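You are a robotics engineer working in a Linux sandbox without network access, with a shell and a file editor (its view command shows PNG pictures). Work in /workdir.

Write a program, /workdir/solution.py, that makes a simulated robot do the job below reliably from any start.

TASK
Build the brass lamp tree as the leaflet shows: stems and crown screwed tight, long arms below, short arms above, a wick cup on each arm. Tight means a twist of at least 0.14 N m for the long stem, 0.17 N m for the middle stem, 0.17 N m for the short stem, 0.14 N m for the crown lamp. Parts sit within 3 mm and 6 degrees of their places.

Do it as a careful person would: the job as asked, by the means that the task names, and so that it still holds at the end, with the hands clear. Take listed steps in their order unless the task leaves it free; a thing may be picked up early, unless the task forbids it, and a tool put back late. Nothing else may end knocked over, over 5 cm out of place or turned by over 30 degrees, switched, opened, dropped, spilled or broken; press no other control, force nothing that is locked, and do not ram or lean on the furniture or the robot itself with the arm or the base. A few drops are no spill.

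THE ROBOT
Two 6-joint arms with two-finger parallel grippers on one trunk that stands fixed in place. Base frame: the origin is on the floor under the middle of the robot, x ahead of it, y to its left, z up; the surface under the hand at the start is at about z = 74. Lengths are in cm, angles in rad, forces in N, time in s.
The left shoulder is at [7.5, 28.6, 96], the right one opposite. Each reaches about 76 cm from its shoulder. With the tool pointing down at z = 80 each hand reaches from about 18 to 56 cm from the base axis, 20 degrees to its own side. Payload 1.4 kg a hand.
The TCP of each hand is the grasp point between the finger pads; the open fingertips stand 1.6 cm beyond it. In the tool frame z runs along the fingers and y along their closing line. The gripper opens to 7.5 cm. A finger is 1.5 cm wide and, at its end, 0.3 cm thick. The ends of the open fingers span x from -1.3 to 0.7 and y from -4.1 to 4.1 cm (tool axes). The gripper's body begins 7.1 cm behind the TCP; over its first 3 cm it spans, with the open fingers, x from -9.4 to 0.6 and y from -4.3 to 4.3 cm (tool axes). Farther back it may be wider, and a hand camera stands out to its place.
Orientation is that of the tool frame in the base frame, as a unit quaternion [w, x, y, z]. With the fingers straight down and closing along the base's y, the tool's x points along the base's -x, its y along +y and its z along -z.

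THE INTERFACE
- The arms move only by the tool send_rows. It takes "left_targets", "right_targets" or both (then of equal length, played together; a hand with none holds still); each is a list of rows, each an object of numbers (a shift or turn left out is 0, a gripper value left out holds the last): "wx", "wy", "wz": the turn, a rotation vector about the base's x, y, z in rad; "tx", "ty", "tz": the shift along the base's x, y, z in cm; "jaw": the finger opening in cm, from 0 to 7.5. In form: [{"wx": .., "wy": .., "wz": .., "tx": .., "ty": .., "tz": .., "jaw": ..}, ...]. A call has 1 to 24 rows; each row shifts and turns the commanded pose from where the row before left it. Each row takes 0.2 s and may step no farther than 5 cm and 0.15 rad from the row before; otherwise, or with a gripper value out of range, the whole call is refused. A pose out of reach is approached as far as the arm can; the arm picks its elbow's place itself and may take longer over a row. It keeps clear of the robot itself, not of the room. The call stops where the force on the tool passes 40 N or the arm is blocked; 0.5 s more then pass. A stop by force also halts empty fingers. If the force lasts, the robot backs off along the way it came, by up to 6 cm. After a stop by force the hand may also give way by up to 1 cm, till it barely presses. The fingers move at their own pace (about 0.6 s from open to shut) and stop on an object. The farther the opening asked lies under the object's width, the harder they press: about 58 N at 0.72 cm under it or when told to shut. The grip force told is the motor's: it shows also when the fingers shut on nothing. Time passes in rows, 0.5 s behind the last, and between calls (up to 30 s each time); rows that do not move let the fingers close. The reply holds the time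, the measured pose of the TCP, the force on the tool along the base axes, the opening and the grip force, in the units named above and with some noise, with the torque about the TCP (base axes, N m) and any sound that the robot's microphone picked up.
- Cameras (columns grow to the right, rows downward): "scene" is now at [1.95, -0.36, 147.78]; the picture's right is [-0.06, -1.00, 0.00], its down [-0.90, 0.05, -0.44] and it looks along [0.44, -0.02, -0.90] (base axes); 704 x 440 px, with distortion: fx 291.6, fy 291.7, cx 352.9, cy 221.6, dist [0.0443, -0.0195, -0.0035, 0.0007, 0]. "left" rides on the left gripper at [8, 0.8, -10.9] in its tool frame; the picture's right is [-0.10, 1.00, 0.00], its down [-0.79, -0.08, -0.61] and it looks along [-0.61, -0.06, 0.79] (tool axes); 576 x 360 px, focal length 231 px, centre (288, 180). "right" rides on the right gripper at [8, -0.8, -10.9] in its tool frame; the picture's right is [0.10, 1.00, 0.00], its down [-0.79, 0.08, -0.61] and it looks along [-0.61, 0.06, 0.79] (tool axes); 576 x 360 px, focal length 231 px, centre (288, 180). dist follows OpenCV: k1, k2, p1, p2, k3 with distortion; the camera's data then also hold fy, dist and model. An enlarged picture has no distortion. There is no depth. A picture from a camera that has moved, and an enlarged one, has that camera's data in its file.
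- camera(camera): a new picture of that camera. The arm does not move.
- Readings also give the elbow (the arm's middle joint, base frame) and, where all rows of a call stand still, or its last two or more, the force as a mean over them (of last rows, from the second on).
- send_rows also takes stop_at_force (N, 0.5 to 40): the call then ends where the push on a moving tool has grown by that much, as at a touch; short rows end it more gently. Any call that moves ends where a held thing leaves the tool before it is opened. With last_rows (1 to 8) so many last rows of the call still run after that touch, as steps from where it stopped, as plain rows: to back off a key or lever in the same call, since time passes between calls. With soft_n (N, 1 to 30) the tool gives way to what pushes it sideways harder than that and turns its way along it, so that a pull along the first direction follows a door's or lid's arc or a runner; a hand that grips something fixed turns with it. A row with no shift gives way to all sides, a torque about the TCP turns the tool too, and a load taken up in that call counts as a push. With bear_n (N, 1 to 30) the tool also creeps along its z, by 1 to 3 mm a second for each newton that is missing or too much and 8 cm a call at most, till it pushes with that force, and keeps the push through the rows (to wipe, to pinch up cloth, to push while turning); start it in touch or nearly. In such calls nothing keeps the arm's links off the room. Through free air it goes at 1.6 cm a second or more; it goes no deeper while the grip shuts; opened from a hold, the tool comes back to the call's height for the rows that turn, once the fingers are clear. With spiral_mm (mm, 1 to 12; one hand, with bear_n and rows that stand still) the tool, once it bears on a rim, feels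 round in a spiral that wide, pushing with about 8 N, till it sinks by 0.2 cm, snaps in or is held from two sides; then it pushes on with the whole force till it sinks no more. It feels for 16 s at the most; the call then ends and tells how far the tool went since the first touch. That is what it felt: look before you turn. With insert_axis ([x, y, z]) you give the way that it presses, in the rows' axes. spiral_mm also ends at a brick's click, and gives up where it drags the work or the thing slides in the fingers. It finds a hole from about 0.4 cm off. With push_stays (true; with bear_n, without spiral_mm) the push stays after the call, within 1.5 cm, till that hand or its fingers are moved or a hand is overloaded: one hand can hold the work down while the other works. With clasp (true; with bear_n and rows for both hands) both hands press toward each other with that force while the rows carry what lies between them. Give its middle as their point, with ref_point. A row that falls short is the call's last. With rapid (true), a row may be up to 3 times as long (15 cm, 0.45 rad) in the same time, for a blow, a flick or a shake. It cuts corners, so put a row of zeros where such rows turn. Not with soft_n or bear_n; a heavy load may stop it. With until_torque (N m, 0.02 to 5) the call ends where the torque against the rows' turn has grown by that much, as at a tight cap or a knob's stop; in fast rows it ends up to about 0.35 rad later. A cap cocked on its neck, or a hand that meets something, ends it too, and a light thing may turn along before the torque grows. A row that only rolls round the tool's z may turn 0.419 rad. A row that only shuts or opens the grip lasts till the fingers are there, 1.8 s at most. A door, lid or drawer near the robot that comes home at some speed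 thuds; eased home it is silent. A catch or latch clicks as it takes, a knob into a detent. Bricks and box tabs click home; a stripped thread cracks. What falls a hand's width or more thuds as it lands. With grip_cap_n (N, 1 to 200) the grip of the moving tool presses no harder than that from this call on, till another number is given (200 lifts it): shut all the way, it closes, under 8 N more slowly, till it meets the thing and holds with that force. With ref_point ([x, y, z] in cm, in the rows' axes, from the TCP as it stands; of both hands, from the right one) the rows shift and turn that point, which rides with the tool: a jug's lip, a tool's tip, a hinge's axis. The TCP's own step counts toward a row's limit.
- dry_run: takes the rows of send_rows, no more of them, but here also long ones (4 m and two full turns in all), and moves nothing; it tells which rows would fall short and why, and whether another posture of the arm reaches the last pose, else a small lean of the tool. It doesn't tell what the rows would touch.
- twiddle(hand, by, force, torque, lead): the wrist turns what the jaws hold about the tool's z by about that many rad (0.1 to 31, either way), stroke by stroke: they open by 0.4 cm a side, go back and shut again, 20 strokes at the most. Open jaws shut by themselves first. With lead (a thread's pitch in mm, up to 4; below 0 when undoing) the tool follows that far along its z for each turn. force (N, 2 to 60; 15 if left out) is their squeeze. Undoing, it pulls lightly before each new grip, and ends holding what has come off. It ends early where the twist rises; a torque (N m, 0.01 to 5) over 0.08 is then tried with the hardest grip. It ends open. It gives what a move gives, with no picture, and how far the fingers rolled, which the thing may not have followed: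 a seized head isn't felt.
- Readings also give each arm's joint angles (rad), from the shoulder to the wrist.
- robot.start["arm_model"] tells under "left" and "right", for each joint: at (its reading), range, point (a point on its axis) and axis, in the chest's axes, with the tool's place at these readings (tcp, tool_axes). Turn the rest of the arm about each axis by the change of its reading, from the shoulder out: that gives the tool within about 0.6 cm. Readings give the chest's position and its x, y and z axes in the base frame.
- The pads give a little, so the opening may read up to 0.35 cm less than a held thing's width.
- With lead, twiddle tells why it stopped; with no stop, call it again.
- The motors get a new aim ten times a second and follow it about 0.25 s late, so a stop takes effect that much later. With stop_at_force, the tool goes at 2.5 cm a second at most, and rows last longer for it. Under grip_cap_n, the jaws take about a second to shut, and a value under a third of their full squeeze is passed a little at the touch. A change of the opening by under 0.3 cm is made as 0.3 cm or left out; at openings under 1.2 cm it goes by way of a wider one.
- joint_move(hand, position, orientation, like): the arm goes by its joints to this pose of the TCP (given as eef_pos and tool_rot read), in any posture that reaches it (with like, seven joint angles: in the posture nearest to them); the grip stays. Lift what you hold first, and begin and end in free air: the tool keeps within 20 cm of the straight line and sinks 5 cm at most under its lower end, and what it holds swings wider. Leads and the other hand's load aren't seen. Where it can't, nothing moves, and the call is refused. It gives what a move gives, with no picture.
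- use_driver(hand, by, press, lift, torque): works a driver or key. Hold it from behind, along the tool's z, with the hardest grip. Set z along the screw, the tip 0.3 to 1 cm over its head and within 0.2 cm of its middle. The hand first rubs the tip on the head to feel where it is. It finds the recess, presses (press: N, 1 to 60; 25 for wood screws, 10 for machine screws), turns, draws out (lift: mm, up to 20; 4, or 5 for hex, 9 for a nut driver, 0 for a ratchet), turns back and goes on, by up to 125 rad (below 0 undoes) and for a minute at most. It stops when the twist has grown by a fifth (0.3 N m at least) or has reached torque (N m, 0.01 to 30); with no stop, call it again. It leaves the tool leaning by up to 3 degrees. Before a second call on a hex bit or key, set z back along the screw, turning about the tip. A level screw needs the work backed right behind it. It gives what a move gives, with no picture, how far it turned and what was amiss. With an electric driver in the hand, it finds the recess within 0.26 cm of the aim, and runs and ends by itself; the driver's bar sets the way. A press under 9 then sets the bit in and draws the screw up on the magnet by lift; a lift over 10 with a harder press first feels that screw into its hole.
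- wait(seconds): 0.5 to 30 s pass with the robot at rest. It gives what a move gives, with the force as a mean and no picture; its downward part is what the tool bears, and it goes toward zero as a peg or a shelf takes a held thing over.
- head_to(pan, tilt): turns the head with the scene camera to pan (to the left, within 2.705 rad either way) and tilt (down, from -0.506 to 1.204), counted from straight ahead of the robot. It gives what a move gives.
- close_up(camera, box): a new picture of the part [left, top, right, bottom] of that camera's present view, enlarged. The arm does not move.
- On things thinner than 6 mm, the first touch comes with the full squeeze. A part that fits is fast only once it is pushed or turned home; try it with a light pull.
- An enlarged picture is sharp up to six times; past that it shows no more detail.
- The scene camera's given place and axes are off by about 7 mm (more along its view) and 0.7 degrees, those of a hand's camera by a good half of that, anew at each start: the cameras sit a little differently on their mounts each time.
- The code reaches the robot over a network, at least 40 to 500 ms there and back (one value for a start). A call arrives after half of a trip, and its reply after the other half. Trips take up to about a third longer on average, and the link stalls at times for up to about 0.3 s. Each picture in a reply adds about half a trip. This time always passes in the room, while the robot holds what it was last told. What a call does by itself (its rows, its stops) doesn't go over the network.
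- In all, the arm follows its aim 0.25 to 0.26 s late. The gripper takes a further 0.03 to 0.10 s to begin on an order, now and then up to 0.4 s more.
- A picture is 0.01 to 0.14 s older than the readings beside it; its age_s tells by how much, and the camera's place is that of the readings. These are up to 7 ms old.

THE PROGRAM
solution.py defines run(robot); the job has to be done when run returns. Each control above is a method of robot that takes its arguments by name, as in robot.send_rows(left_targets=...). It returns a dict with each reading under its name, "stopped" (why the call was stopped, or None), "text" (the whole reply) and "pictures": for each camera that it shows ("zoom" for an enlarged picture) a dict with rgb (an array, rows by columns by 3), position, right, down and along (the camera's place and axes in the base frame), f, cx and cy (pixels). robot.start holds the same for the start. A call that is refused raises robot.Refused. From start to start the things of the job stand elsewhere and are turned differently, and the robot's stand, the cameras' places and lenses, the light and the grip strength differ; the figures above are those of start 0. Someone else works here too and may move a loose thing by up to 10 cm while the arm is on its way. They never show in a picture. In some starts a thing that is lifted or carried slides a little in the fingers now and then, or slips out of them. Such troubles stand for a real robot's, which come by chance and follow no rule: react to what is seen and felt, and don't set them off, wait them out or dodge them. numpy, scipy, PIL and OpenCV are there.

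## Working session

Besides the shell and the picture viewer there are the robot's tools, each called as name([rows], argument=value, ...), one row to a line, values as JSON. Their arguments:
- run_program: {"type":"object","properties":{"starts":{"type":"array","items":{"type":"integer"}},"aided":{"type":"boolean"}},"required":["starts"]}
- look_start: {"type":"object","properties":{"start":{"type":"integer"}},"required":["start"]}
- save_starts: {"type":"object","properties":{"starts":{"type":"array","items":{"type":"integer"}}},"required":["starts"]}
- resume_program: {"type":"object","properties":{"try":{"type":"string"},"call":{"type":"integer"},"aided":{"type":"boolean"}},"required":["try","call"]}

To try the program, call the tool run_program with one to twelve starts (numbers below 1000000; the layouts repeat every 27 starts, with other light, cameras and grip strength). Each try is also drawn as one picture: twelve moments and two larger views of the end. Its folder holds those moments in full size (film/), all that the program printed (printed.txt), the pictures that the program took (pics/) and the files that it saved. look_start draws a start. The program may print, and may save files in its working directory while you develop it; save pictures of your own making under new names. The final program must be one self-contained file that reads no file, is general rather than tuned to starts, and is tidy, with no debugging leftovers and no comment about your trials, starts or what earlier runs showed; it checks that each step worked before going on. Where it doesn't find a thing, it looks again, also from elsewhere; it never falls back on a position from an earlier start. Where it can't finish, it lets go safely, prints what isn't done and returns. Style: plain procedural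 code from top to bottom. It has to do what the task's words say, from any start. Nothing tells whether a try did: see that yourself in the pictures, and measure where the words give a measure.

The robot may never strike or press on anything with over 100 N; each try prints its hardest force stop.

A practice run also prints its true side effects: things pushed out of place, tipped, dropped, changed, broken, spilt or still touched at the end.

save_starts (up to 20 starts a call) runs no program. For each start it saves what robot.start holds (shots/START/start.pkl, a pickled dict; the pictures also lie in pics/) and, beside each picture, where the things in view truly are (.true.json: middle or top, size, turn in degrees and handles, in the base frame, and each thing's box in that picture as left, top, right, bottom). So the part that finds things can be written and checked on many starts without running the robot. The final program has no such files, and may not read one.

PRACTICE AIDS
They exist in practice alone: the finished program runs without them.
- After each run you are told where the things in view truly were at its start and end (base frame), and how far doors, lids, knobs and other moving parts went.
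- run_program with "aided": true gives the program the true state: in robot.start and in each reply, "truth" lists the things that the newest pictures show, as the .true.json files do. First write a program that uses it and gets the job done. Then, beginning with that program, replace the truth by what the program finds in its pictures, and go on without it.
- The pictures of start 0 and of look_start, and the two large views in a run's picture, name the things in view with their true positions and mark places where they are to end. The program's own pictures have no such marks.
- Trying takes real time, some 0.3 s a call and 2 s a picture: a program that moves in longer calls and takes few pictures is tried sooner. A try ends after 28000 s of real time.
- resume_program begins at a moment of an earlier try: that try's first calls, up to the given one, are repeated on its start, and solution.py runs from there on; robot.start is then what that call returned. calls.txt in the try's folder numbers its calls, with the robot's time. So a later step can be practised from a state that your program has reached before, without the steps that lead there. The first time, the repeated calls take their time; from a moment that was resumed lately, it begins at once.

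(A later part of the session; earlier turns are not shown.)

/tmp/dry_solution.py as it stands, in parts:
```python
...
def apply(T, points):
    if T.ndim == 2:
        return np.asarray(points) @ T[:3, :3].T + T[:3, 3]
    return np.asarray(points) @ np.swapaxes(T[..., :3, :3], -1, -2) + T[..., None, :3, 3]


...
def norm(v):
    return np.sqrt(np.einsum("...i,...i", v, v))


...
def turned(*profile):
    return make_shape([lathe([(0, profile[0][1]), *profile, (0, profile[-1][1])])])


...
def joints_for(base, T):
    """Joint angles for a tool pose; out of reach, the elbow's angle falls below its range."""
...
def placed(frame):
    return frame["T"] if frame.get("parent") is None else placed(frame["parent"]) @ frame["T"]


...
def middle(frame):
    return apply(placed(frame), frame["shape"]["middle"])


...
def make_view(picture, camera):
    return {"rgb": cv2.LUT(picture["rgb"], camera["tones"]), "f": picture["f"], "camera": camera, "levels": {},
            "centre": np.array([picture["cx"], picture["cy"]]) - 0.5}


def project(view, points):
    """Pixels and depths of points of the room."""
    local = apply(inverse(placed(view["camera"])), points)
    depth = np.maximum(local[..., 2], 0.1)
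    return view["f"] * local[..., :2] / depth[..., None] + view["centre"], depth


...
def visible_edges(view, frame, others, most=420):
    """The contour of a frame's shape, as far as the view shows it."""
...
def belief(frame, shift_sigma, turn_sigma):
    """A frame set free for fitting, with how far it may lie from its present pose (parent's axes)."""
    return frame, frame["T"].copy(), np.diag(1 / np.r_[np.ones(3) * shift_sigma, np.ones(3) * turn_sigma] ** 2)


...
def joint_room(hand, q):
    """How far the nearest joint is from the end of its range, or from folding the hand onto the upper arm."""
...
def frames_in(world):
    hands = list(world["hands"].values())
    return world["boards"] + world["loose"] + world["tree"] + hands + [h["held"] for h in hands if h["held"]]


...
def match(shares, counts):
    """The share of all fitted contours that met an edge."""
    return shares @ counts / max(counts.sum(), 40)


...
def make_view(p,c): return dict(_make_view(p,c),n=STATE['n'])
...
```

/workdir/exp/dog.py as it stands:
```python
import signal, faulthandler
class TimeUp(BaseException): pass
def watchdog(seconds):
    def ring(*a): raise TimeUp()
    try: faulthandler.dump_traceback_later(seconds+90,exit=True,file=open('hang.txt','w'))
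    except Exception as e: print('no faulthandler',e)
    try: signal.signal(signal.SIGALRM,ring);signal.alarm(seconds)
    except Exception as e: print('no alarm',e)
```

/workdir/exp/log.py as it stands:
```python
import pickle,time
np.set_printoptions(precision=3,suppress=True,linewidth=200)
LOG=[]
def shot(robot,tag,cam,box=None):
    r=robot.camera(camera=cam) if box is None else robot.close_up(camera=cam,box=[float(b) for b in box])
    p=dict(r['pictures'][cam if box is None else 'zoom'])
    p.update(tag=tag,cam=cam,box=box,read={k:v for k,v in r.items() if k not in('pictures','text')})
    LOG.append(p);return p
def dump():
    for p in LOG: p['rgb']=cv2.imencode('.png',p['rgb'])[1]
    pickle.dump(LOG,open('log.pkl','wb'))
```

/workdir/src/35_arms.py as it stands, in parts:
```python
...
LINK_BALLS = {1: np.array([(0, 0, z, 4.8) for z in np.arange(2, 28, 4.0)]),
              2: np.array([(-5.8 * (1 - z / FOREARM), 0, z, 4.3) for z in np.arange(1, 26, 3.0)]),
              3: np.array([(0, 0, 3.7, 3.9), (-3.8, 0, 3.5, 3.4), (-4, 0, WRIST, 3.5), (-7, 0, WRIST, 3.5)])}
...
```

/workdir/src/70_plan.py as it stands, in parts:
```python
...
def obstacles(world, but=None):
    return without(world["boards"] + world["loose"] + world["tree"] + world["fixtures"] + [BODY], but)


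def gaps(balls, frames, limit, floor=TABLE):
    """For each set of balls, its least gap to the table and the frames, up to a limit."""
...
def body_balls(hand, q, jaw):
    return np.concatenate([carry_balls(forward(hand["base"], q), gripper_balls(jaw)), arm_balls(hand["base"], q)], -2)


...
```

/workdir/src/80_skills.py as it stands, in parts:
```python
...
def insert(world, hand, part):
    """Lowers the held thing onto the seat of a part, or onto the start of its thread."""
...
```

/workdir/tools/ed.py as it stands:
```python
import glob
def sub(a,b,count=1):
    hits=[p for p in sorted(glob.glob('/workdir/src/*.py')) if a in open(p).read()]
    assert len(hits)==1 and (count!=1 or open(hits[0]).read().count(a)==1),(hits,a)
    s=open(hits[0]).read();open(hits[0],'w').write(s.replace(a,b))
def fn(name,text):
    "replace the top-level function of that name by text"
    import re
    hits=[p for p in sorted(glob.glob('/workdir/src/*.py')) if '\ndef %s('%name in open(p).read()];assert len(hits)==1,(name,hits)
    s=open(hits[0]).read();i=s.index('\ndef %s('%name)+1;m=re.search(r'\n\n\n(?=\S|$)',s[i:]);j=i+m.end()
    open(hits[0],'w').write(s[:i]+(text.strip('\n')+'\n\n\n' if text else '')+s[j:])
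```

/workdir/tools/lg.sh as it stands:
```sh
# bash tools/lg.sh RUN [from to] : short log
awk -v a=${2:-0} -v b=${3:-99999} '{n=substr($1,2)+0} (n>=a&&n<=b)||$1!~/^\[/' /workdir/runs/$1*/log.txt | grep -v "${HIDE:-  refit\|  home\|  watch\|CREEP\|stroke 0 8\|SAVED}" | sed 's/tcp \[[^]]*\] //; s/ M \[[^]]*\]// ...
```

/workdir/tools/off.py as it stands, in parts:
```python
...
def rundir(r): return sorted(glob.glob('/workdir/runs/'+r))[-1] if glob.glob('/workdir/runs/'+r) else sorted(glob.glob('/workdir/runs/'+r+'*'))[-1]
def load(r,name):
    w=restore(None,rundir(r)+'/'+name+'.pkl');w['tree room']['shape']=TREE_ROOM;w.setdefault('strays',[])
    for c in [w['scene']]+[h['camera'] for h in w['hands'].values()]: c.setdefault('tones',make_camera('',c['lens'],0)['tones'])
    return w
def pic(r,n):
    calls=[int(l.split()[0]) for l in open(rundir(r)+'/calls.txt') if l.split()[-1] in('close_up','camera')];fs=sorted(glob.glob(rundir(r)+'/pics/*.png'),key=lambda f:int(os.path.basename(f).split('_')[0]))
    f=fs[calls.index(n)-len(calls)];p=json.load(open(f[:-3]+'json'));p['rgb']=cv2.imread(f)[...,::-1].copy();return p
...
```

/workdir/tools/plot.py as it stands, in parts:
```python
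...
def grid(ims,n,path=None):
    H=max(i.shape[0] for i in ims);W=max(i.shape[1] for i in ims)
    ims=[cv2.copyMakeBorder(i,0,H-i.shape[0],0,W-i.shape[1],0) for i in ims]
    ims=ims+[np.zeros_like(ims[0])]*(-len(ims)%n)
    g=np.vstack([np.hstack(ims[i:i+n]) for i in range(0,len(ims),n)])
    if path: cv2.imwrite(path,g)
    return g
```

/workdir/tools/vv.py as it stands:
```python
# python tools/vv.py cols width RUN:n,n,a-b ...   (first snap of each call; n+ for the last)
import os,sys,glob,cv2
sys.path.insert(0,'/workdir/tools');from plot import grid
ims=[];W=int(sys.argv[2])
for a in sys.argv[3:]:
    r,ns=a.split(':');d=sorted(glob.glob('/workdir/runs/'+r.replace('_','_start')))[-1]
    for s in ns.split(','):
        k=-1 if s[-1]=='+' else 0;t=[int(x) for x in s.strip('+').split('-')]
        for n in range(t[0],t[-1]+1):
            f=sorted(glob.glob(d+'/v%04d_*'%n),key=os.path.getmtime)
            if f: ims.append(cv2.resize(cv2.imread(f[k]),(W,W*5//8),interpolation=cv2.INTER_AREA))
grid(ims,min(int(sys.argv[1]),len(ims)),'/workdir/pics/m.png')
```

View /workdir/pics/m.png

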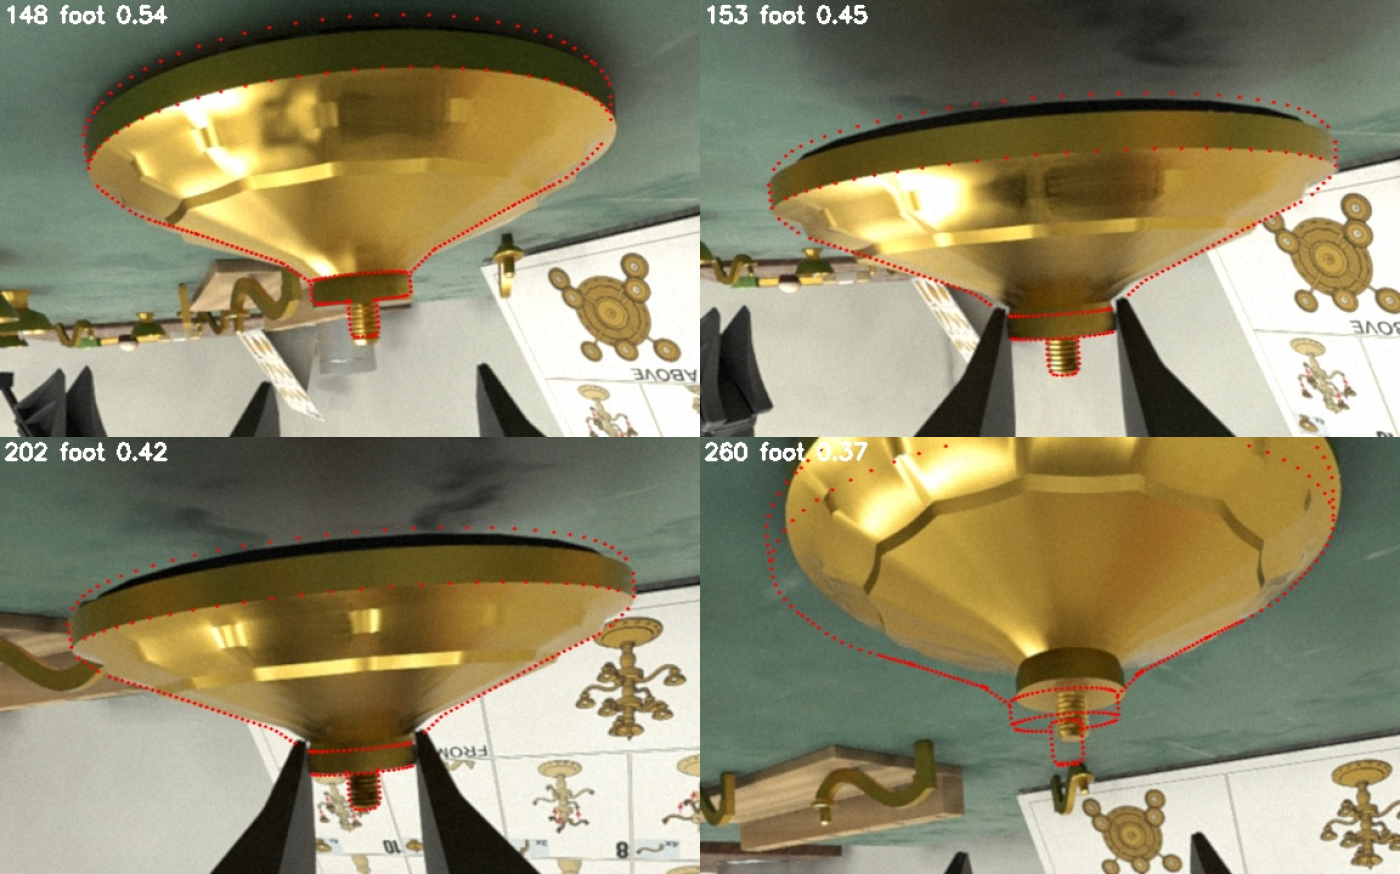

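```bash
cd /workdir && sed -n 1,62p src/30_shapes.py | cut -c1-200; grep -n "^def " src/20_solids.py src/40_fit.py; sed -n '/^def lathe/,/^def /p' src/20_solids.py
```

```text
# ---------------------------------------------------------------- the kit, in cm

def turned(*profile):
    return make_shape([lathe([(0, profile[0][1]), *profile, (0, profile[-1][1])])])


def slot_marks(T, length=0.49, width=0.275):
    """The edges of a slot's mouth round the origin of T, in a face that looks along its z."""
    corners = apply(T, [(-length, -width, 0), (length, -width, 0), (length, width, 0), (-length, width, 0)])
    return [edge_rows(corner + fractions(norm(side), 0.1)[:, None] * side, unit(side), T[:3, 2],
                      np.cross(T[:3, 2], unit(side))) for corner, side in zip(corners, np.roll(corners, -1, 0) - corners)]


def hub_shape(radius, slots, bore=0.425):
    """A disc with a bore and with slots that run right through it."""
    mouths = [turn(2, 2 * np.pi * k / slots) @ shift(SLOT_RADIUS, 0, 0) @ face
              for k in range(slots) for face in (shift(0, 0, HUB_HEIGHT), turn(0, np.pi))]
    return make_shape([lathe([(bore, 0), (radius, 0), (radius, HUB_HEIGHT), (bore, HUB_HEIGHT)])],
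                      [mark for mouth in mouths for mark in slot_marks(mouth)])


def arm_shape(reach, under, over, half=0.25, tab=0.46, deep=1.72, disc=0.85, pin=0.295, top=1.85):
    """A flat S with a tab that points down under the origin, and a pin that points up at x = reach."""
    def curve(points):
        run = np.r_[0, np.cumsum(norm(np.diff(points, axis=0)))]
        return CubicSpline(run, points)(np.linspace(0, run[-1], int(reach * 4)))

    root = [(-tab, 0.9), (-tab, 0.17 - deep), (0.12 - tab, -deep), (tab - 0.12, -deep), (tab, 0.17 - deep), (tab, 0),
            (under[0][0], 0)]
    holder = [(0, disc - 0.45), (0.42, disc - 0.45), (0.75, disc - 0.22), (0.75, disc), (pin, disc), (pin, top - 0.1),
              (pin - 0.1, top), (0, top)]
    return make_shape([plate([*root, *curve(under), *curve(over)], -half, half), lathe(holder, (reach, 0, 0), 0.1)])


def rack_shape(pitch=4.2):
    marks = [m for k in range(-3, 4) for m in slot_marks(shift(4.5 - RAIL / 2, k * pitch, 3.2), 0.5, 0.3)]
    return make_shape([plate([(-4.5, 0), (4.5, 0), (4.5, 3.2), (4.5 - RAIL, 3.2), (4.5 - RAIL, BOARD), (-4.5, BOARD)],
                             -14, 14, 0.3)], marks)


def peg_board_shape(pitch=5.5, peg=0.32):
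    pegs = [lathe([(0, BOARD), (peg, BOARD), (peg, 2), (0, 2)], (0, k * pitch, 0)) for k in (-1, 0, 1)]
    return make_shape([block((-3, 3), (-8.5, 8.5), (0, BOARD), 0.3), *pegs])


KIT = {"foot": 1, "long stem": 1, "middle stem": 1, "short stem": 1, "four-slot hub": 1, "three-slot hub": 1,
       "long arm": 4, "short arm": 3, "crown": 1, "cup": 7}
WEIGHTS = {"foot": 12, "long stem": 2.0, "middle stem": 1.5, "short stem": 1.0, "four-slot hub": 2.5, "three-slot hub": 2.2,
           "long arm": 0.4, "short arm": 0.3, "crown": 1.0, "cup": 0.3}
TWISTS = {"long stem": 0.14, "middle stem": 0.17, "short stem": 0.17, "crown": 0.14}
ARM_REACH = {"long arm": 7.4, "short arm": 4.6}
SLOTS = {"four-slot hub": 4, "three-slot hub": 3}
SLOT_RADIUS, HUB_HEIGHT, TAB, STUD, HOLDER = 1.7, 1.8, 1.72, 0.98, 0.85
RAIL, BOARD = 1.75, 0.8
RAIL_SHAPE = make_shape([block((4.5 - RAIL, 4.5), (-14, 14), (0, 3.2))])
SHAPES = {
    "foot": turned((5.8, 0), (6, 0.22), (6, 0.8), (5.55, 1.2), (4.3, 1.7), (2.0, 2.7), (1.29, 3.27), (1.29, 3.8),
                   (0.37, 3.8), (0.37, 4.63), (0.28, 4.77)),
    "long stem": turned((1.04, 0), (1.04, 0.33), (0.87, 0.67), (0.88, 1.7), (1.38, 2.56), (1.39, 3.3), (1.35, 3.88),
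                        (0.78, 5.5), (1.08, 5.93), (1.08, 6.4), (0.38, 6.4), (0.38, 9.03), (0.29, 9.17)),
    "middle stem": turned((1.04, 0), (1.04, 0.33), (0.87, 0.67), (0.87, 1.65), (1.16, 2.35), (1.18, 2.84), (1.16, 3.33),
                          (0.78, 4.5), (1.08, 4.93), (1.08, 5.4), (0.38, 5.4), (0.38, 8.03), (0.29, 8.17)),
src/20_solids.py:3:def outline_normals(outline):
src/20_solids.py:10:def fractions(length, spacing):
src/20_solids.py:15:def edge_rows(points, tangent, normal_a, normal_b):
src/20_solids.py:19:def lathe(profile, at=(0, 0, 0), spacing=0.14):
src/20_solids.py:39:def plate(outline, y_from, y_to, spacing=0.14):
src/20_solids.py:56:def block(xs, ys, zs, spacing=0.5):
src/20_solids.py:60:def distance_table(solid):
src/20_solids.py:74:def solid_distance(solid, points):
src/20_solids.py:88:def make_shape(solids, marks=()):
src/20_solids.py:96:def shape_distance(shape, points):
src/20_solids.py:102:def surface(shape):
src/20_solids.py:110:def skin(shape):
src/20_solids.py:118:def contour(shape, eye):
src/20_solids.py:139:def hidden_by(shape, points, eye, margin):
src/40_fit.py:5:def placed(frame):
src/40_fit.py:9:def lineage(frame):
src/40_fit.py:13:def without(frames, frame):
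src/40_fit.py:17:def middle(frame):
src/40_fit.py:21:def make_camera(name, picture, T, parent=None):
src/40_fit.py:32:def make_view(picture, camera):
src/40_fit.py:37:def project(view, points):
src/40_fit.py:44:def in_picture(view, pixels, border=2):
src/40_fit.py:48:def paint(canvas, view, frame, value, corner=(0, 0)):
src/40_fit.py:63:def hidden_from(eye, points, frames, margin=0.08):
src/40_fit.py:77:def visible_edges(view, frame, others, most=420):
src/40_fit.py:91:def edge_geometry(view, frame, edges):
src/40_fit.py:103:def against_background(view, frame, edges, pixels, normals, others):
src/40_fit.py:117:def colours_at(view, pixels, step):
src/40_fit.py:128:def yellowness(rgb):
src/40_fit.py:134:def contrast(a, b):
src/40_fit.py:141:def edge_strength(inner, outer, beyond, along, is_rim):
src/40_fit.py:149:def edge_candidates(view, pixels, normals, is_rim, spread):
src/40_fit.py:167:def belief(frame, shift_sigma, turn_sigma):
src/40_fit.py:172:def fit(pairs, beliefs, others=(), spreads=(0.2, 0.1, 0.05, 0.02)):
src/40_fit.py:228:def likely_shifts(view, frames, others, reach, count=2):
def lathe(profile, at=(0, 0, 0), spacing=0.14):
    """A turned solid; its profile (radius, height) runs from the axis round to the axis."""
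    profile = np.array(profile, float)
    sides, normals = outline_normals(profile)
    edges, flanks = [], []
    for i, (r, z) in enumerate(profile):
        if r > 0:
            a = 2 * np.pi * fractions(2 * np.pi * r, spacing * max(1, r / 2))
            out = np.c_[np.cos(a), np.sin(a), 0 * a]
            faces = [n[0] * out + n[1] * UP for n in (normals[i - 1], normals[i])]
            edges.append(edge_rows(r * out + z * UP + at, np.cross(UP, out), *faces))
        if abs(normals[i, 0]) > 0.05 and r + sides[i, 0] / 2 > 0:
            flanks += [np.r_[profile[i] + f * sides[i], normals[i]] for f in fractions(norm(sides[i]), spacing)]
    radius = profile[:, 0].max()
    rings = apply(turn(2, np.arange(20) * np.pi / 10), np.insert(profile, 1, 0, 1)).swapaxes(0, 1) + at
    return {"outline": profile, "at": np.array(at, float), "edges": np.vstack(edges), "flanks": np.array(flanks),
            "slices": np.hstack([rings[:-1], rings[1:]])[sides[:-1, 1] > 0],
            "box": np.array([[-radius, -radius, profile[:, 1].min()], [radius, radius, profile[:, 1].max()]]) + at}


def plate(outline, y_from, y_to, spacing=0.14):
```

```bash
cd /workdir && cat > /tmp/a.py <<'E'
exec(open('/workdir/tools/off.py').read())
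import re
cases=[]
for r,sel in (('037_start99',(148,153,161,169,197,202,243,248,298,356,393)),('037_start94',None),('037_start83',None),('037_start78',None)):
    ns=[int(m.group(1)) for m in re.finditer(r'\[(\d+) \d+s\]\s+thing foot 1 0\.[4-9]',open(rundir(r)+'/log.txt').read())]
    for n in (sel or ns[1:4]):
        w=load(r,'k%d'%(n-1));p=pic(r,n)
        foot=[f for f in frames_in(w) if f.get('kind')=='foot'][0]
        h=min(w['hands'].values(),key=lambda h:norm(h['T'][:3,3]-middle(foot)))
        cases.append([r,n,make_view(p,h['camera']),foot,frames_in(w),foot['T']])
def shape(x):
    return turned((x[0],0),(6,x[1]),(6,x[2]),(x[3],x[4]),(4.3,x[5]),(2.3,x[6]),(x[7],x[8]),(1.29,x[8]+0.01),(1.29,3.8),(0.37,3.8),(0.37,4.63),(0.28,4.77))
def score(s,keep=False):
    out=[]
    for c in cases:
        r,n,v,f,o,T=c;f['shape']=s;f['T']=T
        sh,co,_=fit([(v,f)],[belief(f,0.2,0.03)],o,FINE);out.append(match(sh,co))
        if keep: c[5]=f['T']
    return np.array(out)
print(score(SHAPES['foot'],True).round(2))
x=np.array([5.5,0.2,0.8,5.55,1.2,1.7,2.45,1.1,3.27]);best=score(shape(x),True).mean();print(best)
t=time.time()
for step in (0.1,0.06,0.03):
    for i in range(len(x)):
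        for sgn in (1,-1):
            for k in range(4):
                y=x.copy();y[i]+=sgn*step*(2 if i in (0,3) else 1);s=score(shape(y)).mean()
                if s<=best+0.001 or time.time()-t>400: break
                x,best=y,s
            if k: break
    best=score(shape(x),True).mean();print(step,x.round(2),round(best,3),time.time()-t,flush=True)
print(score(shape(x),True).round(2))
ims=[]
for c in cases[:2]+cases[5:6]+cases[-1:]:
    r,n,v,f,o,T=c;im=v['rgb'][...,::-1].astype(np.uint8).copy()
    for p in project(v,apply(placed(f),visible_edges(v,f,o)[0][:,:3]))[0]: cv2.circle(im,p.astype(int).tolist(),1,(0,0,255),-1)
    ims.append(cv2.resize(im,(700,437)))
grid(ims,2,'/workdir/pics/m.png')
E
timeout 550 python /tmp/a.py
```

```text
[0.51 0.47 0.46 0.52 0.54 0.44 0.58 0.45 0.44 0.62 0.47 0.89 0.86 0.79 0.82 0.85 0.87 0.85 0.85 0.86]
0.6634673447672618
0.1 [5.5  0.3  0.8  5.55 1.2  1.7  2.55 0.7  3.17] 0.753 6.792812347412109
0.06 [5.5  0.3  0.8  5.55 1.2  1.88 2.55 0.76 3.17] 0.783 12.921883821487427
0.03 [5.5  0.3  0.8  5.49 1.2  1.88 2.55 0.79 3.17] 0.788 18.719112157821655
[0.7  0.78 0.71 0.75 0.69 0.75 0.78 0.74 0.74 0.81 0.73 0.91 0.88 0.82 0.83 0.85 0.85 0.83 0.81 0.81]
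```

View /workdir/pics/m.png

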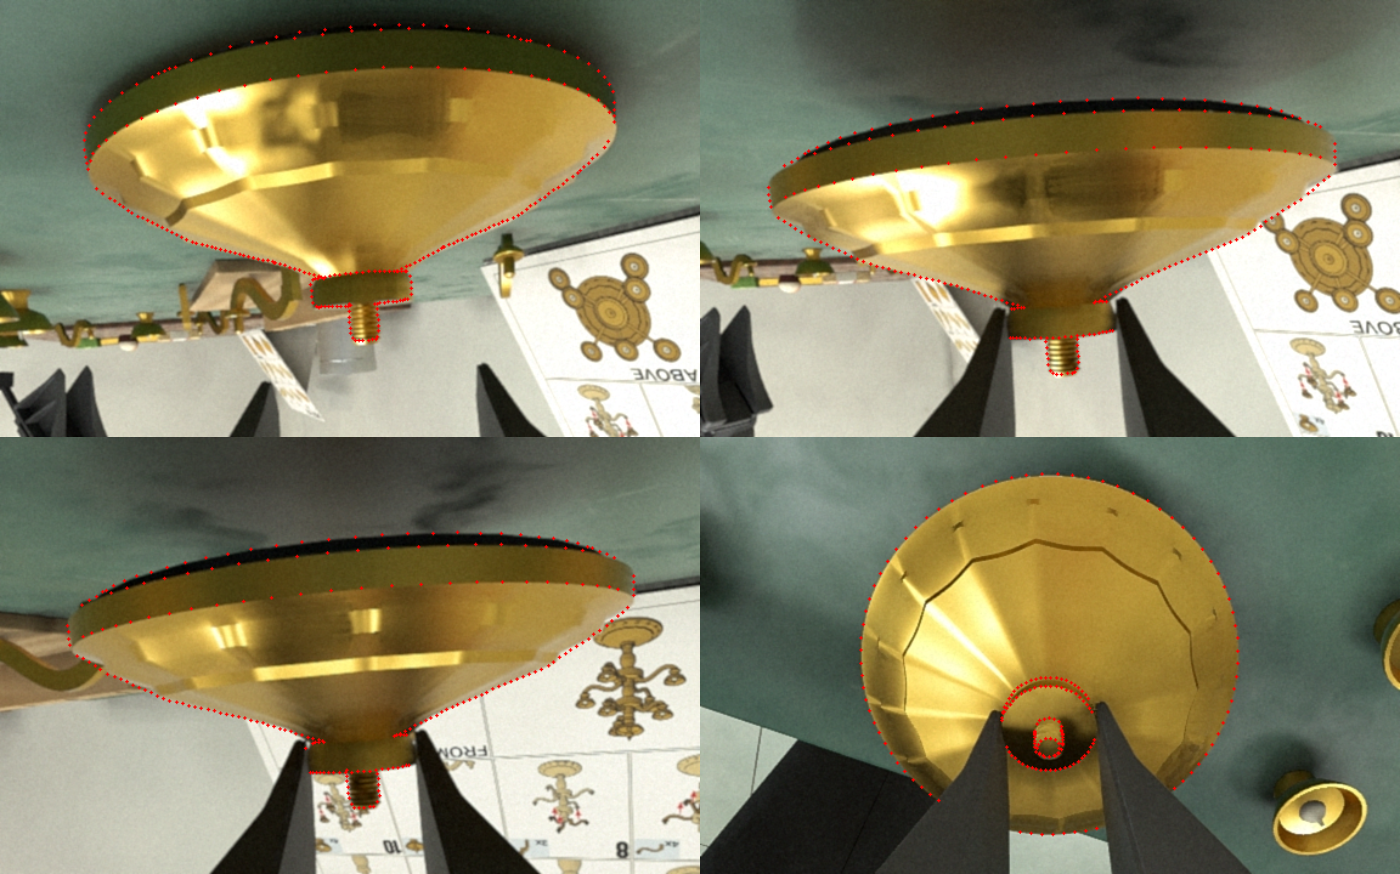

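```bash
cd /workdir && python - <<'E'
exec(open('/workdir/tools/ed.py').read())
sub('''turned((5.8, 0), (6, 0.22), (6, 0.8), (5.55, 1.2), (4.3, 1.7), (2.0, 2.7), (1.29, 3.27), (1.29, 3.8),
                   (0.37, 3.8), (0.37, 4.63), (0.28, 4.77)),''','''turned((5.5, 0), (6, 0.3), (6, 0.8), (5.5, 1.2), (4.3, 1.87), (2.3, 2.55), (0.85, 3.17), (1.29, 3.2),
                   (1.29, 3.8), (0.37, 3.8), (0.37, 4.63), (0.28, 4.77)),''')
sub('''2: np.array([(-5.8 * (1 - z / FOREARM), 0, z, 4.3) for z in np.arange(1, 26, 3.0)]),''','''2: np.array([(-5.8 * (1 - z / FOREARM), 0, z, 4.3) for z in range(1, 26, 3)] + [(0, 0, z, 4) for z in range(4, 20, 3)]),''')
E
HIDE='SAVED\|restate\|CREEP\|refit\|STRAY\|closer' W=210 bash tools/lg.sh 037_start95 618 660 | head -30; echo; HIDE='SAVED\|restate\|CREEP\|refit\|STRAY\|closer' W=150 bash tools/lg.sh 037_start78 102 128 | head -20;  HIDE='SAVED\|restate\|CREEP\|refit\|STRAY\|closer' W=250 bash tools/lg.sh 037_start78 1372 1400 | head -20
```

```text
[618 970s] thing long arm 3 0.71 first 0.72 n 1 [-0.3 -0. -0.2] [ 10. -16. -0.]
[618 970s] watch 3 0.80 [0.77 0.76 0.71] [178. 239. 315.]
[618 970s] SEAT long arm [ 0.3 -0. -0.1] [-6. 33. 4.]
[618 970s] PICK the long arm left [63.1 -6.1 75.4] up 0.99 w 0.50 lean 47 cost 1.61 elbow 1.04
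[622 977s] thing long arm 1 0.78 first 0.79 n 1 [-0.1 -1. 0.5] [-2. 11. 3.]
[623 979s] home 1 [ -1. 3.6 -11.8] -> [-0.6 -0.2 -1. ] [-1. -2. 2.]
[624 979s] thing long arm 1 0.73 first 0.76 n 1 [ 1.4 3. -0.7] [-2. 2. 4.]
[626 981s] home 2 [ 0.8 2.8 -13.6] -> [-0.5 1.6 -0.5] [3. 8. 2.]
[629 985s] home 2 [-2.8 1.7 -4.6] -> [ 1. -0.3 0.8] [-1. 1. -3.]
[630 987s] jaw 0.42
[631 989s] home 0 [0.3 0.2 1.5] -> [0.3 0.2 1.5] [-1. -1. 1.]
[632 989s] thing long arm 1 0.66 first 0.64 n 32 [ 1.3 -0.6 8.9] [ 44. -885. -15.]
[632 989s] SET DOWN [ 43.7 -12.9 75.8] up 0.99
[634 994s] STOPPED send_rows stopped in row 19 (left hand): the force on the tool passed its limit at 40 N (the readings are from after the stop); the commanded pose is now the measured one
[634 994s] TROUBLE the left arm was stopped: stopped in row 19 (left hand): the force on the tool passed its limit at 40 N (the readings are from after the stop); the commanded pose is now the measured one
[638 999s] SET DOWN [47.3 -0.2 75.8] up 0.99
[640 1004s] TROUBLE the left arm does not follow
[642 1006s] SOUND left hand out of reach, approached as far as the arm can: row 3 (row 3: the arm can't take that pose from this posture; short by 0.7 cm and 0.017 rad)
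[645 1010s] SET DOWN [47.2 0.2 75.8] up 0.99
[649 1013s] thing long arm 1 0.79 first 0.81 n 1 [-1.5 0.3 -0.6] [ -7. -16. 14.]
[657 1023s] home 7 [ -0.3 1. -17.1] -> [-6.7 -0.8 -5.2] [ 3. 26. -6.]

[102 166s] thing foot 1 0.82 first 0.84 n 1 [ 0.4 -0.8 2.5] [ 6. -15. 2.]
[102 166s] PICK the long stem left [56.6 36.7 75.3] up -0.11 w 2.78 lean 43 cost 2.24 elbow 1.95
[107 177s] thing long stem 1 0.81 first 0.83 n 1 [-2.9 0.1 -0.4] [-7. 7. 2.]
[109 180s] home 2 [ 2. -2.1 -10.2] -> [ 0.3 0.1 -0.3] [-1. -2. 0.]
[110 180s] thing long stem 1 0.82 first 0.84 n 1 [ 1.9 -0.7 2. ] [ 2. -2. -5.]
[111 181s] home 1 [ 3.4 -1.4 -10.2] -> [0.6 0.6 0.7] [ 1. 5. -0.]
[115 186s] home 3 [-2.3 -0.7 -2.4] -> [ 0.3 -0.6 -0.6] [ 2. -3. -0.]
[116 188s] jaw 2.68
[117 190s] home 0 [ 0.7 -0.4 0.3] -> [ 0.7 -0.4 0.3] [-1. -3. 0.]
[118 190s] thing long stem 1 0.86 first 0.88 n 1 [1.7 0.1 0.4] [1. 3. 0.]
[118 190s] SET DOWN [ 42.5 -14. 75.7] up -0.10
[122 197s] thing long stem 1 0.88 first 0.88 n 1 [ 0.2 -0. -0.3] [0. 1. 0.]
[123 199s] home 0 [ 2.1 -1.2 1.3] -> [ 2.1 -1.2 1.3] [-6. -7. 1.]
[127 205s] thing long stem 1 0.08 first 0.07 n 2 [0. 0. 0.] [0. 0. 0.]
[127 205s] TROUBLE the long stem did not stay as it was set down
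[1372 2121s] thing cup 2 0.73 first 0.74 n 1 [0.1 0.1 0.3] [6. 0. 0.]
[1372 2121s] watch 2 0.82 [0.8 0.76] [255. 272.]
[1372 2121s] SEAT cup [-0.4 0.4 0.4] [ 8. -9. 9.]
[1372 2121s] PICK the cup right [ 36.1 -33.1 75.5] up 1.00 w 3.90 lean 8 cost 0.00 elbow 1.90
[1377 2133s] thing cup 1 0.85 first 0.87 n 1 [-2.1 0.5 0.4] [ 4. 7. -0.]
[1378 2135s] home 1 [ 0.1 -0.8 -14. ] -> [-0.8 -0. 0. ] [4. 4. 1.]
[1379 2135s] thing cup 1 0.86 first 0.87 n 1 [ 0.8 -0.3 -0.1] [ 0. 0. -0.]
[1380 2137s] home 1 [ -0.1 -0.3 -12.1] -> [-2.3 -0.1 -0.8] [ 4. 5. -0.]
[1382 2140s] home 1 [ 1.5 0.4 -0.3] -> [ 0.5 -0.8 -0.2] [-2. 1. 1.]
[1383 2142s] jaw 3.68
[1384 2144s] home 0 [0.3 0. 0.8] -> [0.3 0. 0.8] [ -2. -10. 0.]
[1385 2144s] thing cup 1 0.85 first 0.85 n 1 [ 0.4 0.7 -0.5] [-26. 3. -4.]
[1385 2144s] INSERT cup lean 9
[1387 2148s] lookout 69 81 1.92 hid 0.16 [ 12. 16. 118.]
[1388 2152s] SOUND left hand out of reach, approached as far as the arm can: row 13 (row 13: the arm would meet the robot's body; short by 0.8 cm and 0.122 rad)
[1388 2152s] TROUBLE the left arm was stopped: out of reach
[1391 2156s] SET DOWN [ 31.8 -25.3 74. ] up 1.00
[1395 2160s] thing cup 1 0.83 first 0.84 n 1 [ 0.2 0.2 -0.1] [-7. 3. -1.]
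[1396 2162s] home 0 [-1. -1. -2.5] -> [-1. -1. -2.5] [-1. 9. -4.]
[1400 2168s] thing cup 1 0.85 first 0.86 n 1 [-0.5 -1.7 0.3] [-6. 5. 1.]
```

```bash
cd /workdir && cat src/75_setup.py
```

```text
# ---------------------------------------------------------------- getting about

def travel(world, hand, q, jaw=None):
    """Takes an arm to these joint angles round everything in its way; the other arm makes room if need be."""
    jaw = hand["jaw"] if jaw is None else jaw
    if abs(q - hand["q"]).max() < 0.05 and abs(jaw - hand["jaw"]) < 0.3:
        return
    other, path = world["hands"][OTHER[hand["side"]]], None
    if gaps(body_balls(hand, q, jaw), [other], 6, floor=0) > 5:
        path = plan_path(world, hand, q, 1)
    if not path and abs(q - PARKED[hand["side"]]).max() > 0:
        travel(world, other, PARKED[other["side"]])
    for caution in (1, 0.6, 0.3, 0.15):
        path = path or plan_path(world, hand, q, caution)
        if not path: say('NOPATH', caution)  # DEV
    check(path, "no free way for the " + hand["side"] + " arm")
    hand.update(bias=hand["bias"] / 3, friction=hand["friction"] / 2)
    follow(hand, path, free=False, after=[jaw] if abs(jaw - hand["jaw"]) > 0.3 else [])
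    restate_aim(hand)


def travel_to(world, hand, T, jaw=None):
    travel(world, hand, joints_for(hand["base"], T), jaw)


def viewpoints(world, hand, target, distance, steepness):
    """Joint angles at which a hand's camera looks at a point from about that far and that steeply, the best first.

    The arm had best leave the scene camera's sight of the point free.
    """
    count = 15000
    farther, steeper, rolls = RANDOM.normal(0, (0.15, 0.25, 1.1), (count, 3)).T
    cameras = (shift(*target) @ turn(2, RANDOM.uniform(0, 2 * np.pi, count)) @ turn(0, -np.pi / 2 - steepness - steeper)
               @ shift(0, 0, -distance * (1 + abs(farther))) @ turn(2, rolls) @ turn(0, -0.25))
    q = joints_for(hand["base"], cameras @ inverse(hand["camera"]["T"]))
    costs = np.where((joint_room(hand, q) > 0.1) & (abs(q[:, 4]) < 1.15), abs(farther) + abs(steeper), np.inf)
    q, costs = q[np.argsort(costs)[:200]], np.sort(costs)[:200]
    balls, sight = body_balls(hand, q, WIDE_OPEN), unit(world["scene"]["T"][:3, 3] - target)
    costs += 0.06 * np.maximum(9 + balls[..., 3] - norm(np.cross(balls[..., :3] - target, sight)), 0).max(1)
    costs[gaps(balls, obstacles(world), 4) < 3] = np.inf
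    return q[np.argsort(costs)[:np.isfinite(costs).sum()]]


def take_places(world, q, jaw, point):
    """Brings the builder to these joint angles, and the helper to where it sees a point of the tree past the builder.

    A point beside the trunk is best seen across the arm that it belongs to.
    """
    builder, helper, axis = world["builder"], world["helper"], world["tree"][0]["T"][:2, 3]
    travel(world, builder, q, jaw)
    distance = max(norm(axis - (38, 16 * SIDE[helper["side"]])), 38)
    lookouts = np.vstack([helper["q"], *(viewpoints(world, helper, np.r_[axis, TABLE + 14], distance + more, 0.3)[:70] for more in (0, 10))])
    eyes = forward(helper["base"], lookouts) @ helper["camera"]["T"]
    sights, around = unit(point - eyes[:, :3, 3]), RANDOM.normal(point + UP, 0.9, (80, 3))
    costs = 2 * np.mean([hidden_from(eye, around, world["tree"] + [builder]) for eye in eyes[:, :3, 3]], 1)
    hid = costs / 2  # DEV
    costs += 0.6 * (sights[:, :2] @ unit(point[:2] - axis)) ** 2 * (norm(point[:2] - axis) > 1)
    costs += 0.02 * np.maximum(12 - SIDE[helper["side"]] * eyes[:, 1, 3], 0) + 0.5 * abs(sights[:, 2] + 0.3)
    costs += 0.015 * norm(point - eyes[:, :3, 3])
    costs += np.interp(abs(lookouts - helper["q"]).max(1), (0, 0.01, 3), (0, 0.25, 0.4))
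    costs += 9 * (angle_between(sights, eyes[:, :3, 2] - 0.25 * eyes[:, :3, 1]) > 0.33)
    costs += 9 * (gaps(body_balls(helper, lookouts, WIDE_OPEN), [builder], 8, floor=0) < 7)
    say('  lookout', np.argmin(costs), len(costs), '%.2f hid %.2f' % (costs.min(), hid[np.argmin(costs)]), eyes[np.argmin(costs), :3, 3].round(0))  # DEV
    travel(world, helper, lookouts[np.argmin(costs)], WIDE_OPEN)
    travel(world, builder, q, jaw)


def calibrate(world, view):
    """Lets each hand's camera look at the table from several sides, to learn the errors of the arms and cameras."""
    things = np.array([middle(thing) for thing in world["boards"] + world["loose"]])
    sightings = {side: [] for side in SIDE}
    for side, hand in world["hands"].items():
        for roll, out, across, height in ((0, 36, 20, 96), (1.2, 42, 26, 88), (0, 48, 2, 88), (-1.2, 34, 8, 90), (0, 30, 34, 88),
                                          (0.6, 38, 12, 92), (-0.6, 40, 20, 90), (0, 34, 0, 94)):
            at = RANDOM.normal([out, across * SIDE[side], height], (1, 1, 0))
            target = things[np.argsort(norm(things - at - [8, 0, 0]))[:5]].mean(0)
            at[1] = np.clip(at[1], target[1] - 14, target[1] + 14)
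            T = shift(*at) @ turn(2, roll * SIDE[side]) @ turn(1, np.pi)
            lean = rotvec(swing((T @ hand["camera"]["T"])[:3, 2], target - (T @ hand["camera"]["T"])[:3, 3]))
            q = joints_for(hand["base"], nudged(T, np.r_[0, 0, 0, 0.5 * lean - [0, 0.01 * (out - 25), 0]]))
            if len(sightings[side]) < 5 and joint_room(hand, q) > 0.03:
                travel(world, hand, q)
                sightings[side] += filter(None, [sighting(world, hand)])
                learn_errors(hand, [(t["read"], t["T"], t["covariance"]) for t in sightings[side]])
        travel(world, hand, PARKED[side])
        check(len(sightings[side]) >= 2, "the " + side + " camera does not see the parts")
    adjust_all(world, view, sightings["left"] + sightings["right"])
    for side, hand in world["hands"].items():
        learn_errors(hand, [(t["read"], t["T"], t["covariance"]) for t in sightings[side]])


def get_ready(world):
    """Parks the arms, and gets to know the table and the robot's own errors."""
    for side, hand in world["hands"].items():
        if "table" in world:
            travel(world, hand, PARKED[side])
        else:
            follow(hand, [PARKED[side]], free=False, before=[WIDE_OPEN])
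            find_mount(world, hand)
    world["robot"].head_to(pan=0, tilt=1.0)
    lens = world["robot"].camera(camera="scene")["pictures"]["scene"]
    axes = Rotation.from_matrix(np.c_[lens["right"], lens["down"], lens["along"]]).as_matrix()
    world.update(scene=make_camera("scene", lens, pose(axes, lens["position"])), loose=[])
    view = first_survey(world)
    note_table(world, view)
    calibrate(world, view)
    note_table(world, view)
```

```bash
cd /workdir && cat > /tmp/a.py <<'E'
exec(open('/workdir/tools/off.py').read())
r='037_start95'
for t in ('t634','t640'):
    w=load(r,t);h=w['hands']['left'];q=h['q']
    print(t,q.round(2),h['T'][:3,3].round(1),h['T'][:3,2].round(2),joint_room(h,q),'aim',joints_for(SHOULDERS['left'],h['aim']).round(2),h['reply']['left_contact_force'],h['reply']['left_joint angles'])
    b=body_balls(h,q,h['jaw'])
    print({f.get('kind','?')+str(i):round(float(gaps(b,[f],9,floor=0)),1) for i,f in enumerate(obstacles(w)+[w['hands']['right']]) if gaps(b,[f],9,floor=0)<4},gaps(b,[],9))
ms=[m for m in pickle.load(open(rundir(r)+'/moves.pkl','rb')) if (630<=m['n']<=660)]
for m in ms: print(m['n'],m['side'],m['goal'].round(2),m['q'].round(2))
r='037_start78'
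w=load(r,'t1388');h=w['hands']['left'];q=h['q'];print(q.round(2),h['T'][:3,3].round(1),gaps(body_balls(h,q,7.5),[BODY],9),(h['T']@h['camera']['T'])[:3,3].round(1))
b=body_balls(h,q,7.5);print(b[np.argsort(norm(b[:,:2])-b[:,3])[:3]].round(1))
E
timeout 100 python /tmp/a.py | sed 's/np.float64//g'; HIDE='SAVED\|restate\|CREEP\|refit\|STRAY\|closer' W=150 bash tools/lg.sh 037_start95 657 700 | head -12; python tools/vv.py 2 600 037_95:624,632
```

```text
t634 [-0.79  1.41  0.43  0.94  0.29 -0.12] [49.2 -7.5 76.4] [ 0.45 -0.04 -0.89] 0.12467967927924212 aim [-0.8   1.4   0.42  0.94  0.32 -0.14] [-7.4, 7.2, 3.6] [0.796, 1.401, 0.0, 0.424, 0.941, 1.888, 0.141]
{'rack0': 1.9, '?23': 2.4} 0.6166796457783192
t640 [-0.73  1.18  0.72  1.23 -0.01  1.79] [47.6 -1.7 80. ] [ 0.01 -0.01 -1.  ] 0.2906481175442519 aim [-0.75  0.97  1.01  1.1   0.05  1.77] [9.8, -9.3, -2.4] [0.738, 1.171, 0.0, 0.723, 1.232, 1.59, -1.768]
{'?23': 2.8} 4.345242446219643
631 left [-0.58  1.11  1.01  0.2   0.05 -0.06] [-0.58  1.12  1.01  0.2   0.05 -0.06]
638 right [-0.13 -0.05  2.06  0.88 -0.78  1.18] [-0.13 -0.04  2.08  0.87 -0.78  1.18]
642 left [-0.73  1.17  0.58  1.38 -0.01  1.79] [-0.73  1.33  0.36  1.42 -0.03  1.8 ]
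645 right [-0.13 -0.06  1.96  1.04 -0.78  1.18] [-0.13 -0.05  1.99  1.03 -0.78  1.18]
647 left [-0.74  1.01  1.01  1.08  0.04  1.74] [-0.74  1.01  1.01  1.08  0.03  1.76]
650 left [-0.75  1.06  1.04  1.    0.06  1.73] [-0.75  1.03  1.03  1.02  0.05  1.73]
651 left [-0.75  1.07  1.03  1.    0.05  1.73] [-0.75  1.05  1.03  1.01  0.07  1.72]
652 left [-0.75  1.07  1.03  1.    0.05  1.72] [-0.75  1.06  1.02  1.01  0.07  1.72]
653 left [-0.75  1.06  1.05  0.99  0.06  1.72] [-0.75  1.05  1.04  0.99  0.07  1.72]
654 left [-0.75  1.06  1.04  0.99  0.06  1.72] [-0.75  1.05  1.04  0.99  0.07  1.73]
655 left [-0.75  1.06  1.04  0.99  0.05  1.73] [-0.74  1.06  1.03  1.    0.07  1.72]
656 left [-0.75  1.07  1.03  1.    0.06  1.72] [-0.74  1.06  1.03  1.    0.07  1.72]
657 left [-0.75  1.06  1.05  0.99  0.06  1.72] [-0.74  1.06  1.04  0.98  0.07  1.73]
658 left [-0.74  1.08  1.06  0.93  0.07  1.72] [-0.74  1.09  1.05  0.94  0.08  1.73]
660 left [-0.75  1.04  1.02  1.02  0.04  1.73] [-0.75  1.09  1.02  1.01 -0.01  1.73]
[-0.26 -0.85  2.56  0.7  -0.79  0.22] [21.7 14.4 98.6] 3.171450876174757 [14.7 26.  97.9]
[[18.7 11.4 98.8  0.2]
 [18.6 11.6 99.   0.2]
 [18.5 12.  99.3  0.2]]
[657 1023s] home 7 [ -0.3 1. -17.1] -> [-6.7 -0.8 -5.2] [ 3. 26. -6.]
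[661 1029s] thing long arm 1 0.85 first 0.88 n 1 [-1.2 -3.2 0.5] [-2. 33. 10.]
[681 1044s] FOOT [0.81 0.81] [-0.9 -0.5 -0.1]
[683 1051s] lookout 5 93 2.97 hid 0.81 [ 19. 13. 104.]
[688 1057s] FOOT [0.8 0.8] [-0.1 0. 0. ]
[688 1057s] arms 0.78 -0.00 [0.8 0.8 0.8 0.8 0.8 0.7] [172. 285. 278. 266. 16. 240.]
[688 1057s] HUB four-slot hub 3 yaw -81.5
[688 1057s] HUB three-slot hub 3 yaw 84.5
```

View /workdir/pics/m.png

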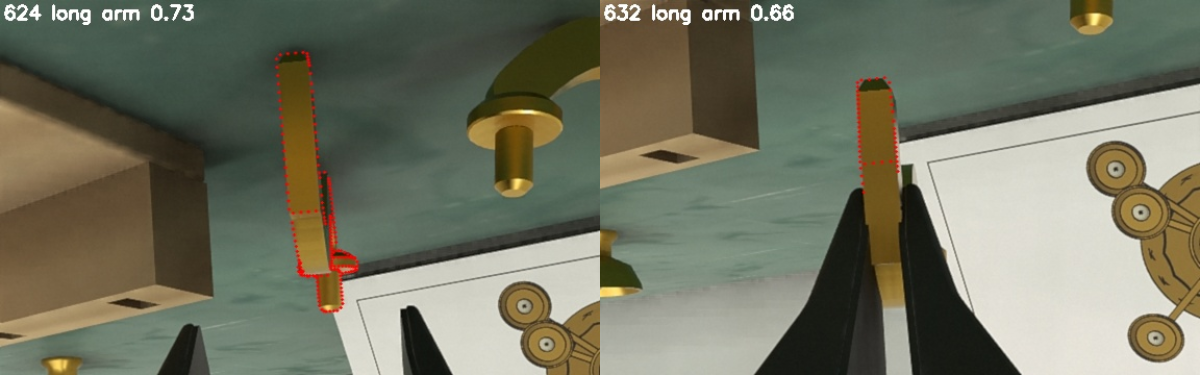

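```bash
cd /workdir && HIDE='SAVED\|restate\|CREEP\|refit\|STRAY\|closer\|home\|thing' W=120 bash tools/lg.sh 037_start79 632 740 | grep -v "^ \|^Trace\|^<" | head -48; grep -n "TROUBLE" runs/037_start79/log.txt
```

```text
[632 1040s] PICK the long arm right [31. 0.4 75.6] up 0.99 w 0.50 lean 12 cost 0.07 elbow 1.44
[645 1061s] jaw 0.43
[647 1063s] INSERT long arm lean 2
[650 1073s] lookout 36 92 3.38 hid 0.70 [ 52. 7. 120.]
[656 1082s] watch 3 0.83 [0.63 0.73 0.79] [ 7. 80. 172.]
[667 1094s] watch 3 0.83 [0. 0.76 0.78] [ 0. 52. 224.]
[672 1099s] watch 3 0.83 [0. 0.77 0.77] [ 0. 53. 234.]
[674 1103s] over [1. 0.9 4.6] [-16. -8. 1.] jaw 0.43 F [-0.8, 0.6, -1.3]
[675 1106s] down [-0.9 -0.1 -1.5] [ 0. 6. -1.] jaw 0.43 F [-3.2, 3.8, 2.7]
[678 1106s] watch 3 0.83 [0. 0.74 0.78] [ 0. 44. 234.]
[678 1106s] seen [-0.4 -0. -0.5] [-2. 3. -7.] jaw 0.43 F [-3.2, 3.8, 2.7]
[689 1118s] watch 3 0.83 [0. 0.64 0.79] [ 0. 49. 241.]
[696 1125s] watch 3 0.83 [0. 0.68 0.76] [ 0. 48. 242.]
[696 1125s] over [1.6 0.4 4.5] [-14. -7. 2.] jaw 0.43 F [-1.3, 1.6, -1.6]
[697 1130s] down [ 0.3 -0.5 -0.4] [-4. 4. 2.] jaw 0.43 F [-4.9, 6.3, 2.2]
[700 1130s] watch 3 0.82 [0. 0.73 0.77] [ 0. 44. 239.]
[700 1130s] seen [0.5 0.2 0.7] [-6. 2. -0.] jaw 0.43 F [-4.9, 6.3, 2.2]
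[706 1136s] watch 3 0.83 [0. 0.69 0.76] [ 0. 46. 240.]
[716 1146s] watch 3 0.83 [0. 0.65 0.78] [ 0. 44. 250.]
[716 1146s] over [1.4 2.3 5.1] [ -9. -12. -1.] jaw 0.43 F [-2.6, 1.9, -3.2]
[717 1151s] down [-0.4 1.1 -1.9] [ 6. 3. -2.] jaw 0.43 F [-5.6, 4.9, -0.1]
[720 1151s] watch 3 0.83 [0. 0.74 0.8 ] [ 0. 41. 243.]
[720 1151s] seen [-0.4 1. -1. ] [ 4. 3. -1.] jaw 0.43 F [-5.6, 4.9, -0.1]
[728 1160s] watch 3 0.83 [0. 0.69 0.76] [ 0. 48. 239.]
[728 1160s] over [1.8 0.1 5.2] [-9. -3. 1.] jaw 0.43 F [-2.5, 2.6, -0.6]
[729 1164s] down [ 0.9 -0.8 0.4] [ 4. 10. 2.] jaw 0.43 F [-4.9, 5.3, 3.0]
[732 1164s] watch 3 0.82 [0. 0.74 0.78] [ 0. 46. 239.]
[732 1164s] seen [ 0.8 -0.6 0.6] [-3. 9. 3.] jaw 0.43 F [-4.9, 5.3, 3.0]
[739 1171s] watch 3 0.83 [0. 0.71 0.8 ] [ 0. 49. 237.]
691:[764 1201s] TROUBLE the long arm does not go in
916:[1016 1532s] TROUBLE the long arm does not go in
```

```bash
cd /workdir && HIDE='SAVED\|restate\|CREEP\|refit\|STRAY\|closer\|home\|thing' W=90 bash tools/lg.sh 037_start79 891 960 | grep -v "^ \|^Trace\|^<" | head -16; python - <<'E'
import glob,cv2,sys,os
sys.path.insert(0,'/workdir/tools');from plot import grid
d='/workdir/runs/037_start79/'
fs=[]
for n in (700,):
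    fs+=sorted(glob.glob(d+'v%04d_*'%n),key=os.path.getmtime)[-3:]
import re
ns=[int(m.group(1)) for m in re.finditer(r'\[(\d+) \d+s\]\s+seen',open(d+'log.txt').read())]
n=[x for x in ns if x>900][1]
fs+=sorted(glob.glob(d+'v%04d_*'%n),key=os.path.getmtime)[-3:]
print(fs)
grid([cv2.resize(cv2.imread(f),(600,375)) for f in fs],3,'/workdir/pics/m.png')
E
```

```text
[891 1368s] PICK the long arm right [ 33.7 -12.5 75.5] up 0.99 w 0.50 lean 7 cost 0.07 elb
[904 1395s] jaw 0.43
[906 1397s] INSERT long arm lean 1
[909 1407s] lookout 2 72 3.30 hid 0.72 [ 56. 11. 108.]
[915 1416s] watch 3 0.82 [0. 0.62 0.79] [ 0. 44. 230.]
[922 1423s] watch 3 0.81 [0. 0.32 0.76] [ 0. 30. 249.]
[922 1423s] over [1.2 0.9 4.7] [ -9. -14. -7.] jaw 0.43 F [1.9, -3.0, -3.0]
[923 1429s] down [-0. -0.6 -2.6] [ 4. 1. -8.] jaw 0.43 F [-4.9, 4.7, 1.2]
[926 1429s] watch 3 0.81 [0. 0.4 0.77] [ 0. 27. 229.]
[926 1429s] seen [ 0.5 0.3 -1.2] [ -1. -11. -6.] jaw 0.43 F [-4.9, 4.7, 1.2]
[934 1438s] watch 3 0.82 [0. 0.33 0.77] [ 0. 28. 244.]
[942 1446s] watch 3 0.82 [0. 0.46 0.79] [ 0. 15. 257.]
[947 1454s] over [1.4 1.1 5.4] [-10. -12. 1.] jaw 0.43 F [-2.5, 1.4, -1.1]
[948 1457s] down [ 0.5 0.2 -0.6] [-2. 1. 2.] jaw 0.43 F [-5.6, 5.3, 3.4]
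[951 1457s] watch 3 0.82 [0. 0.37 0.78] [ 0. 17. 238.]
[951 1457s] seen [1.3 0.2 0.3] [ -5. -10. 2.] jaw 0.43 F [-5.6, 5.3, 3.4]
['/workdir/runs/037_start79/v0700_1.jpg', '/workdir/runs/037_start79/v0700_4.jpg', '/workdir/runs/037_start79/v0951_7.jpg', '/workdir/runs/037_start79/v0951_0.jpg']
```

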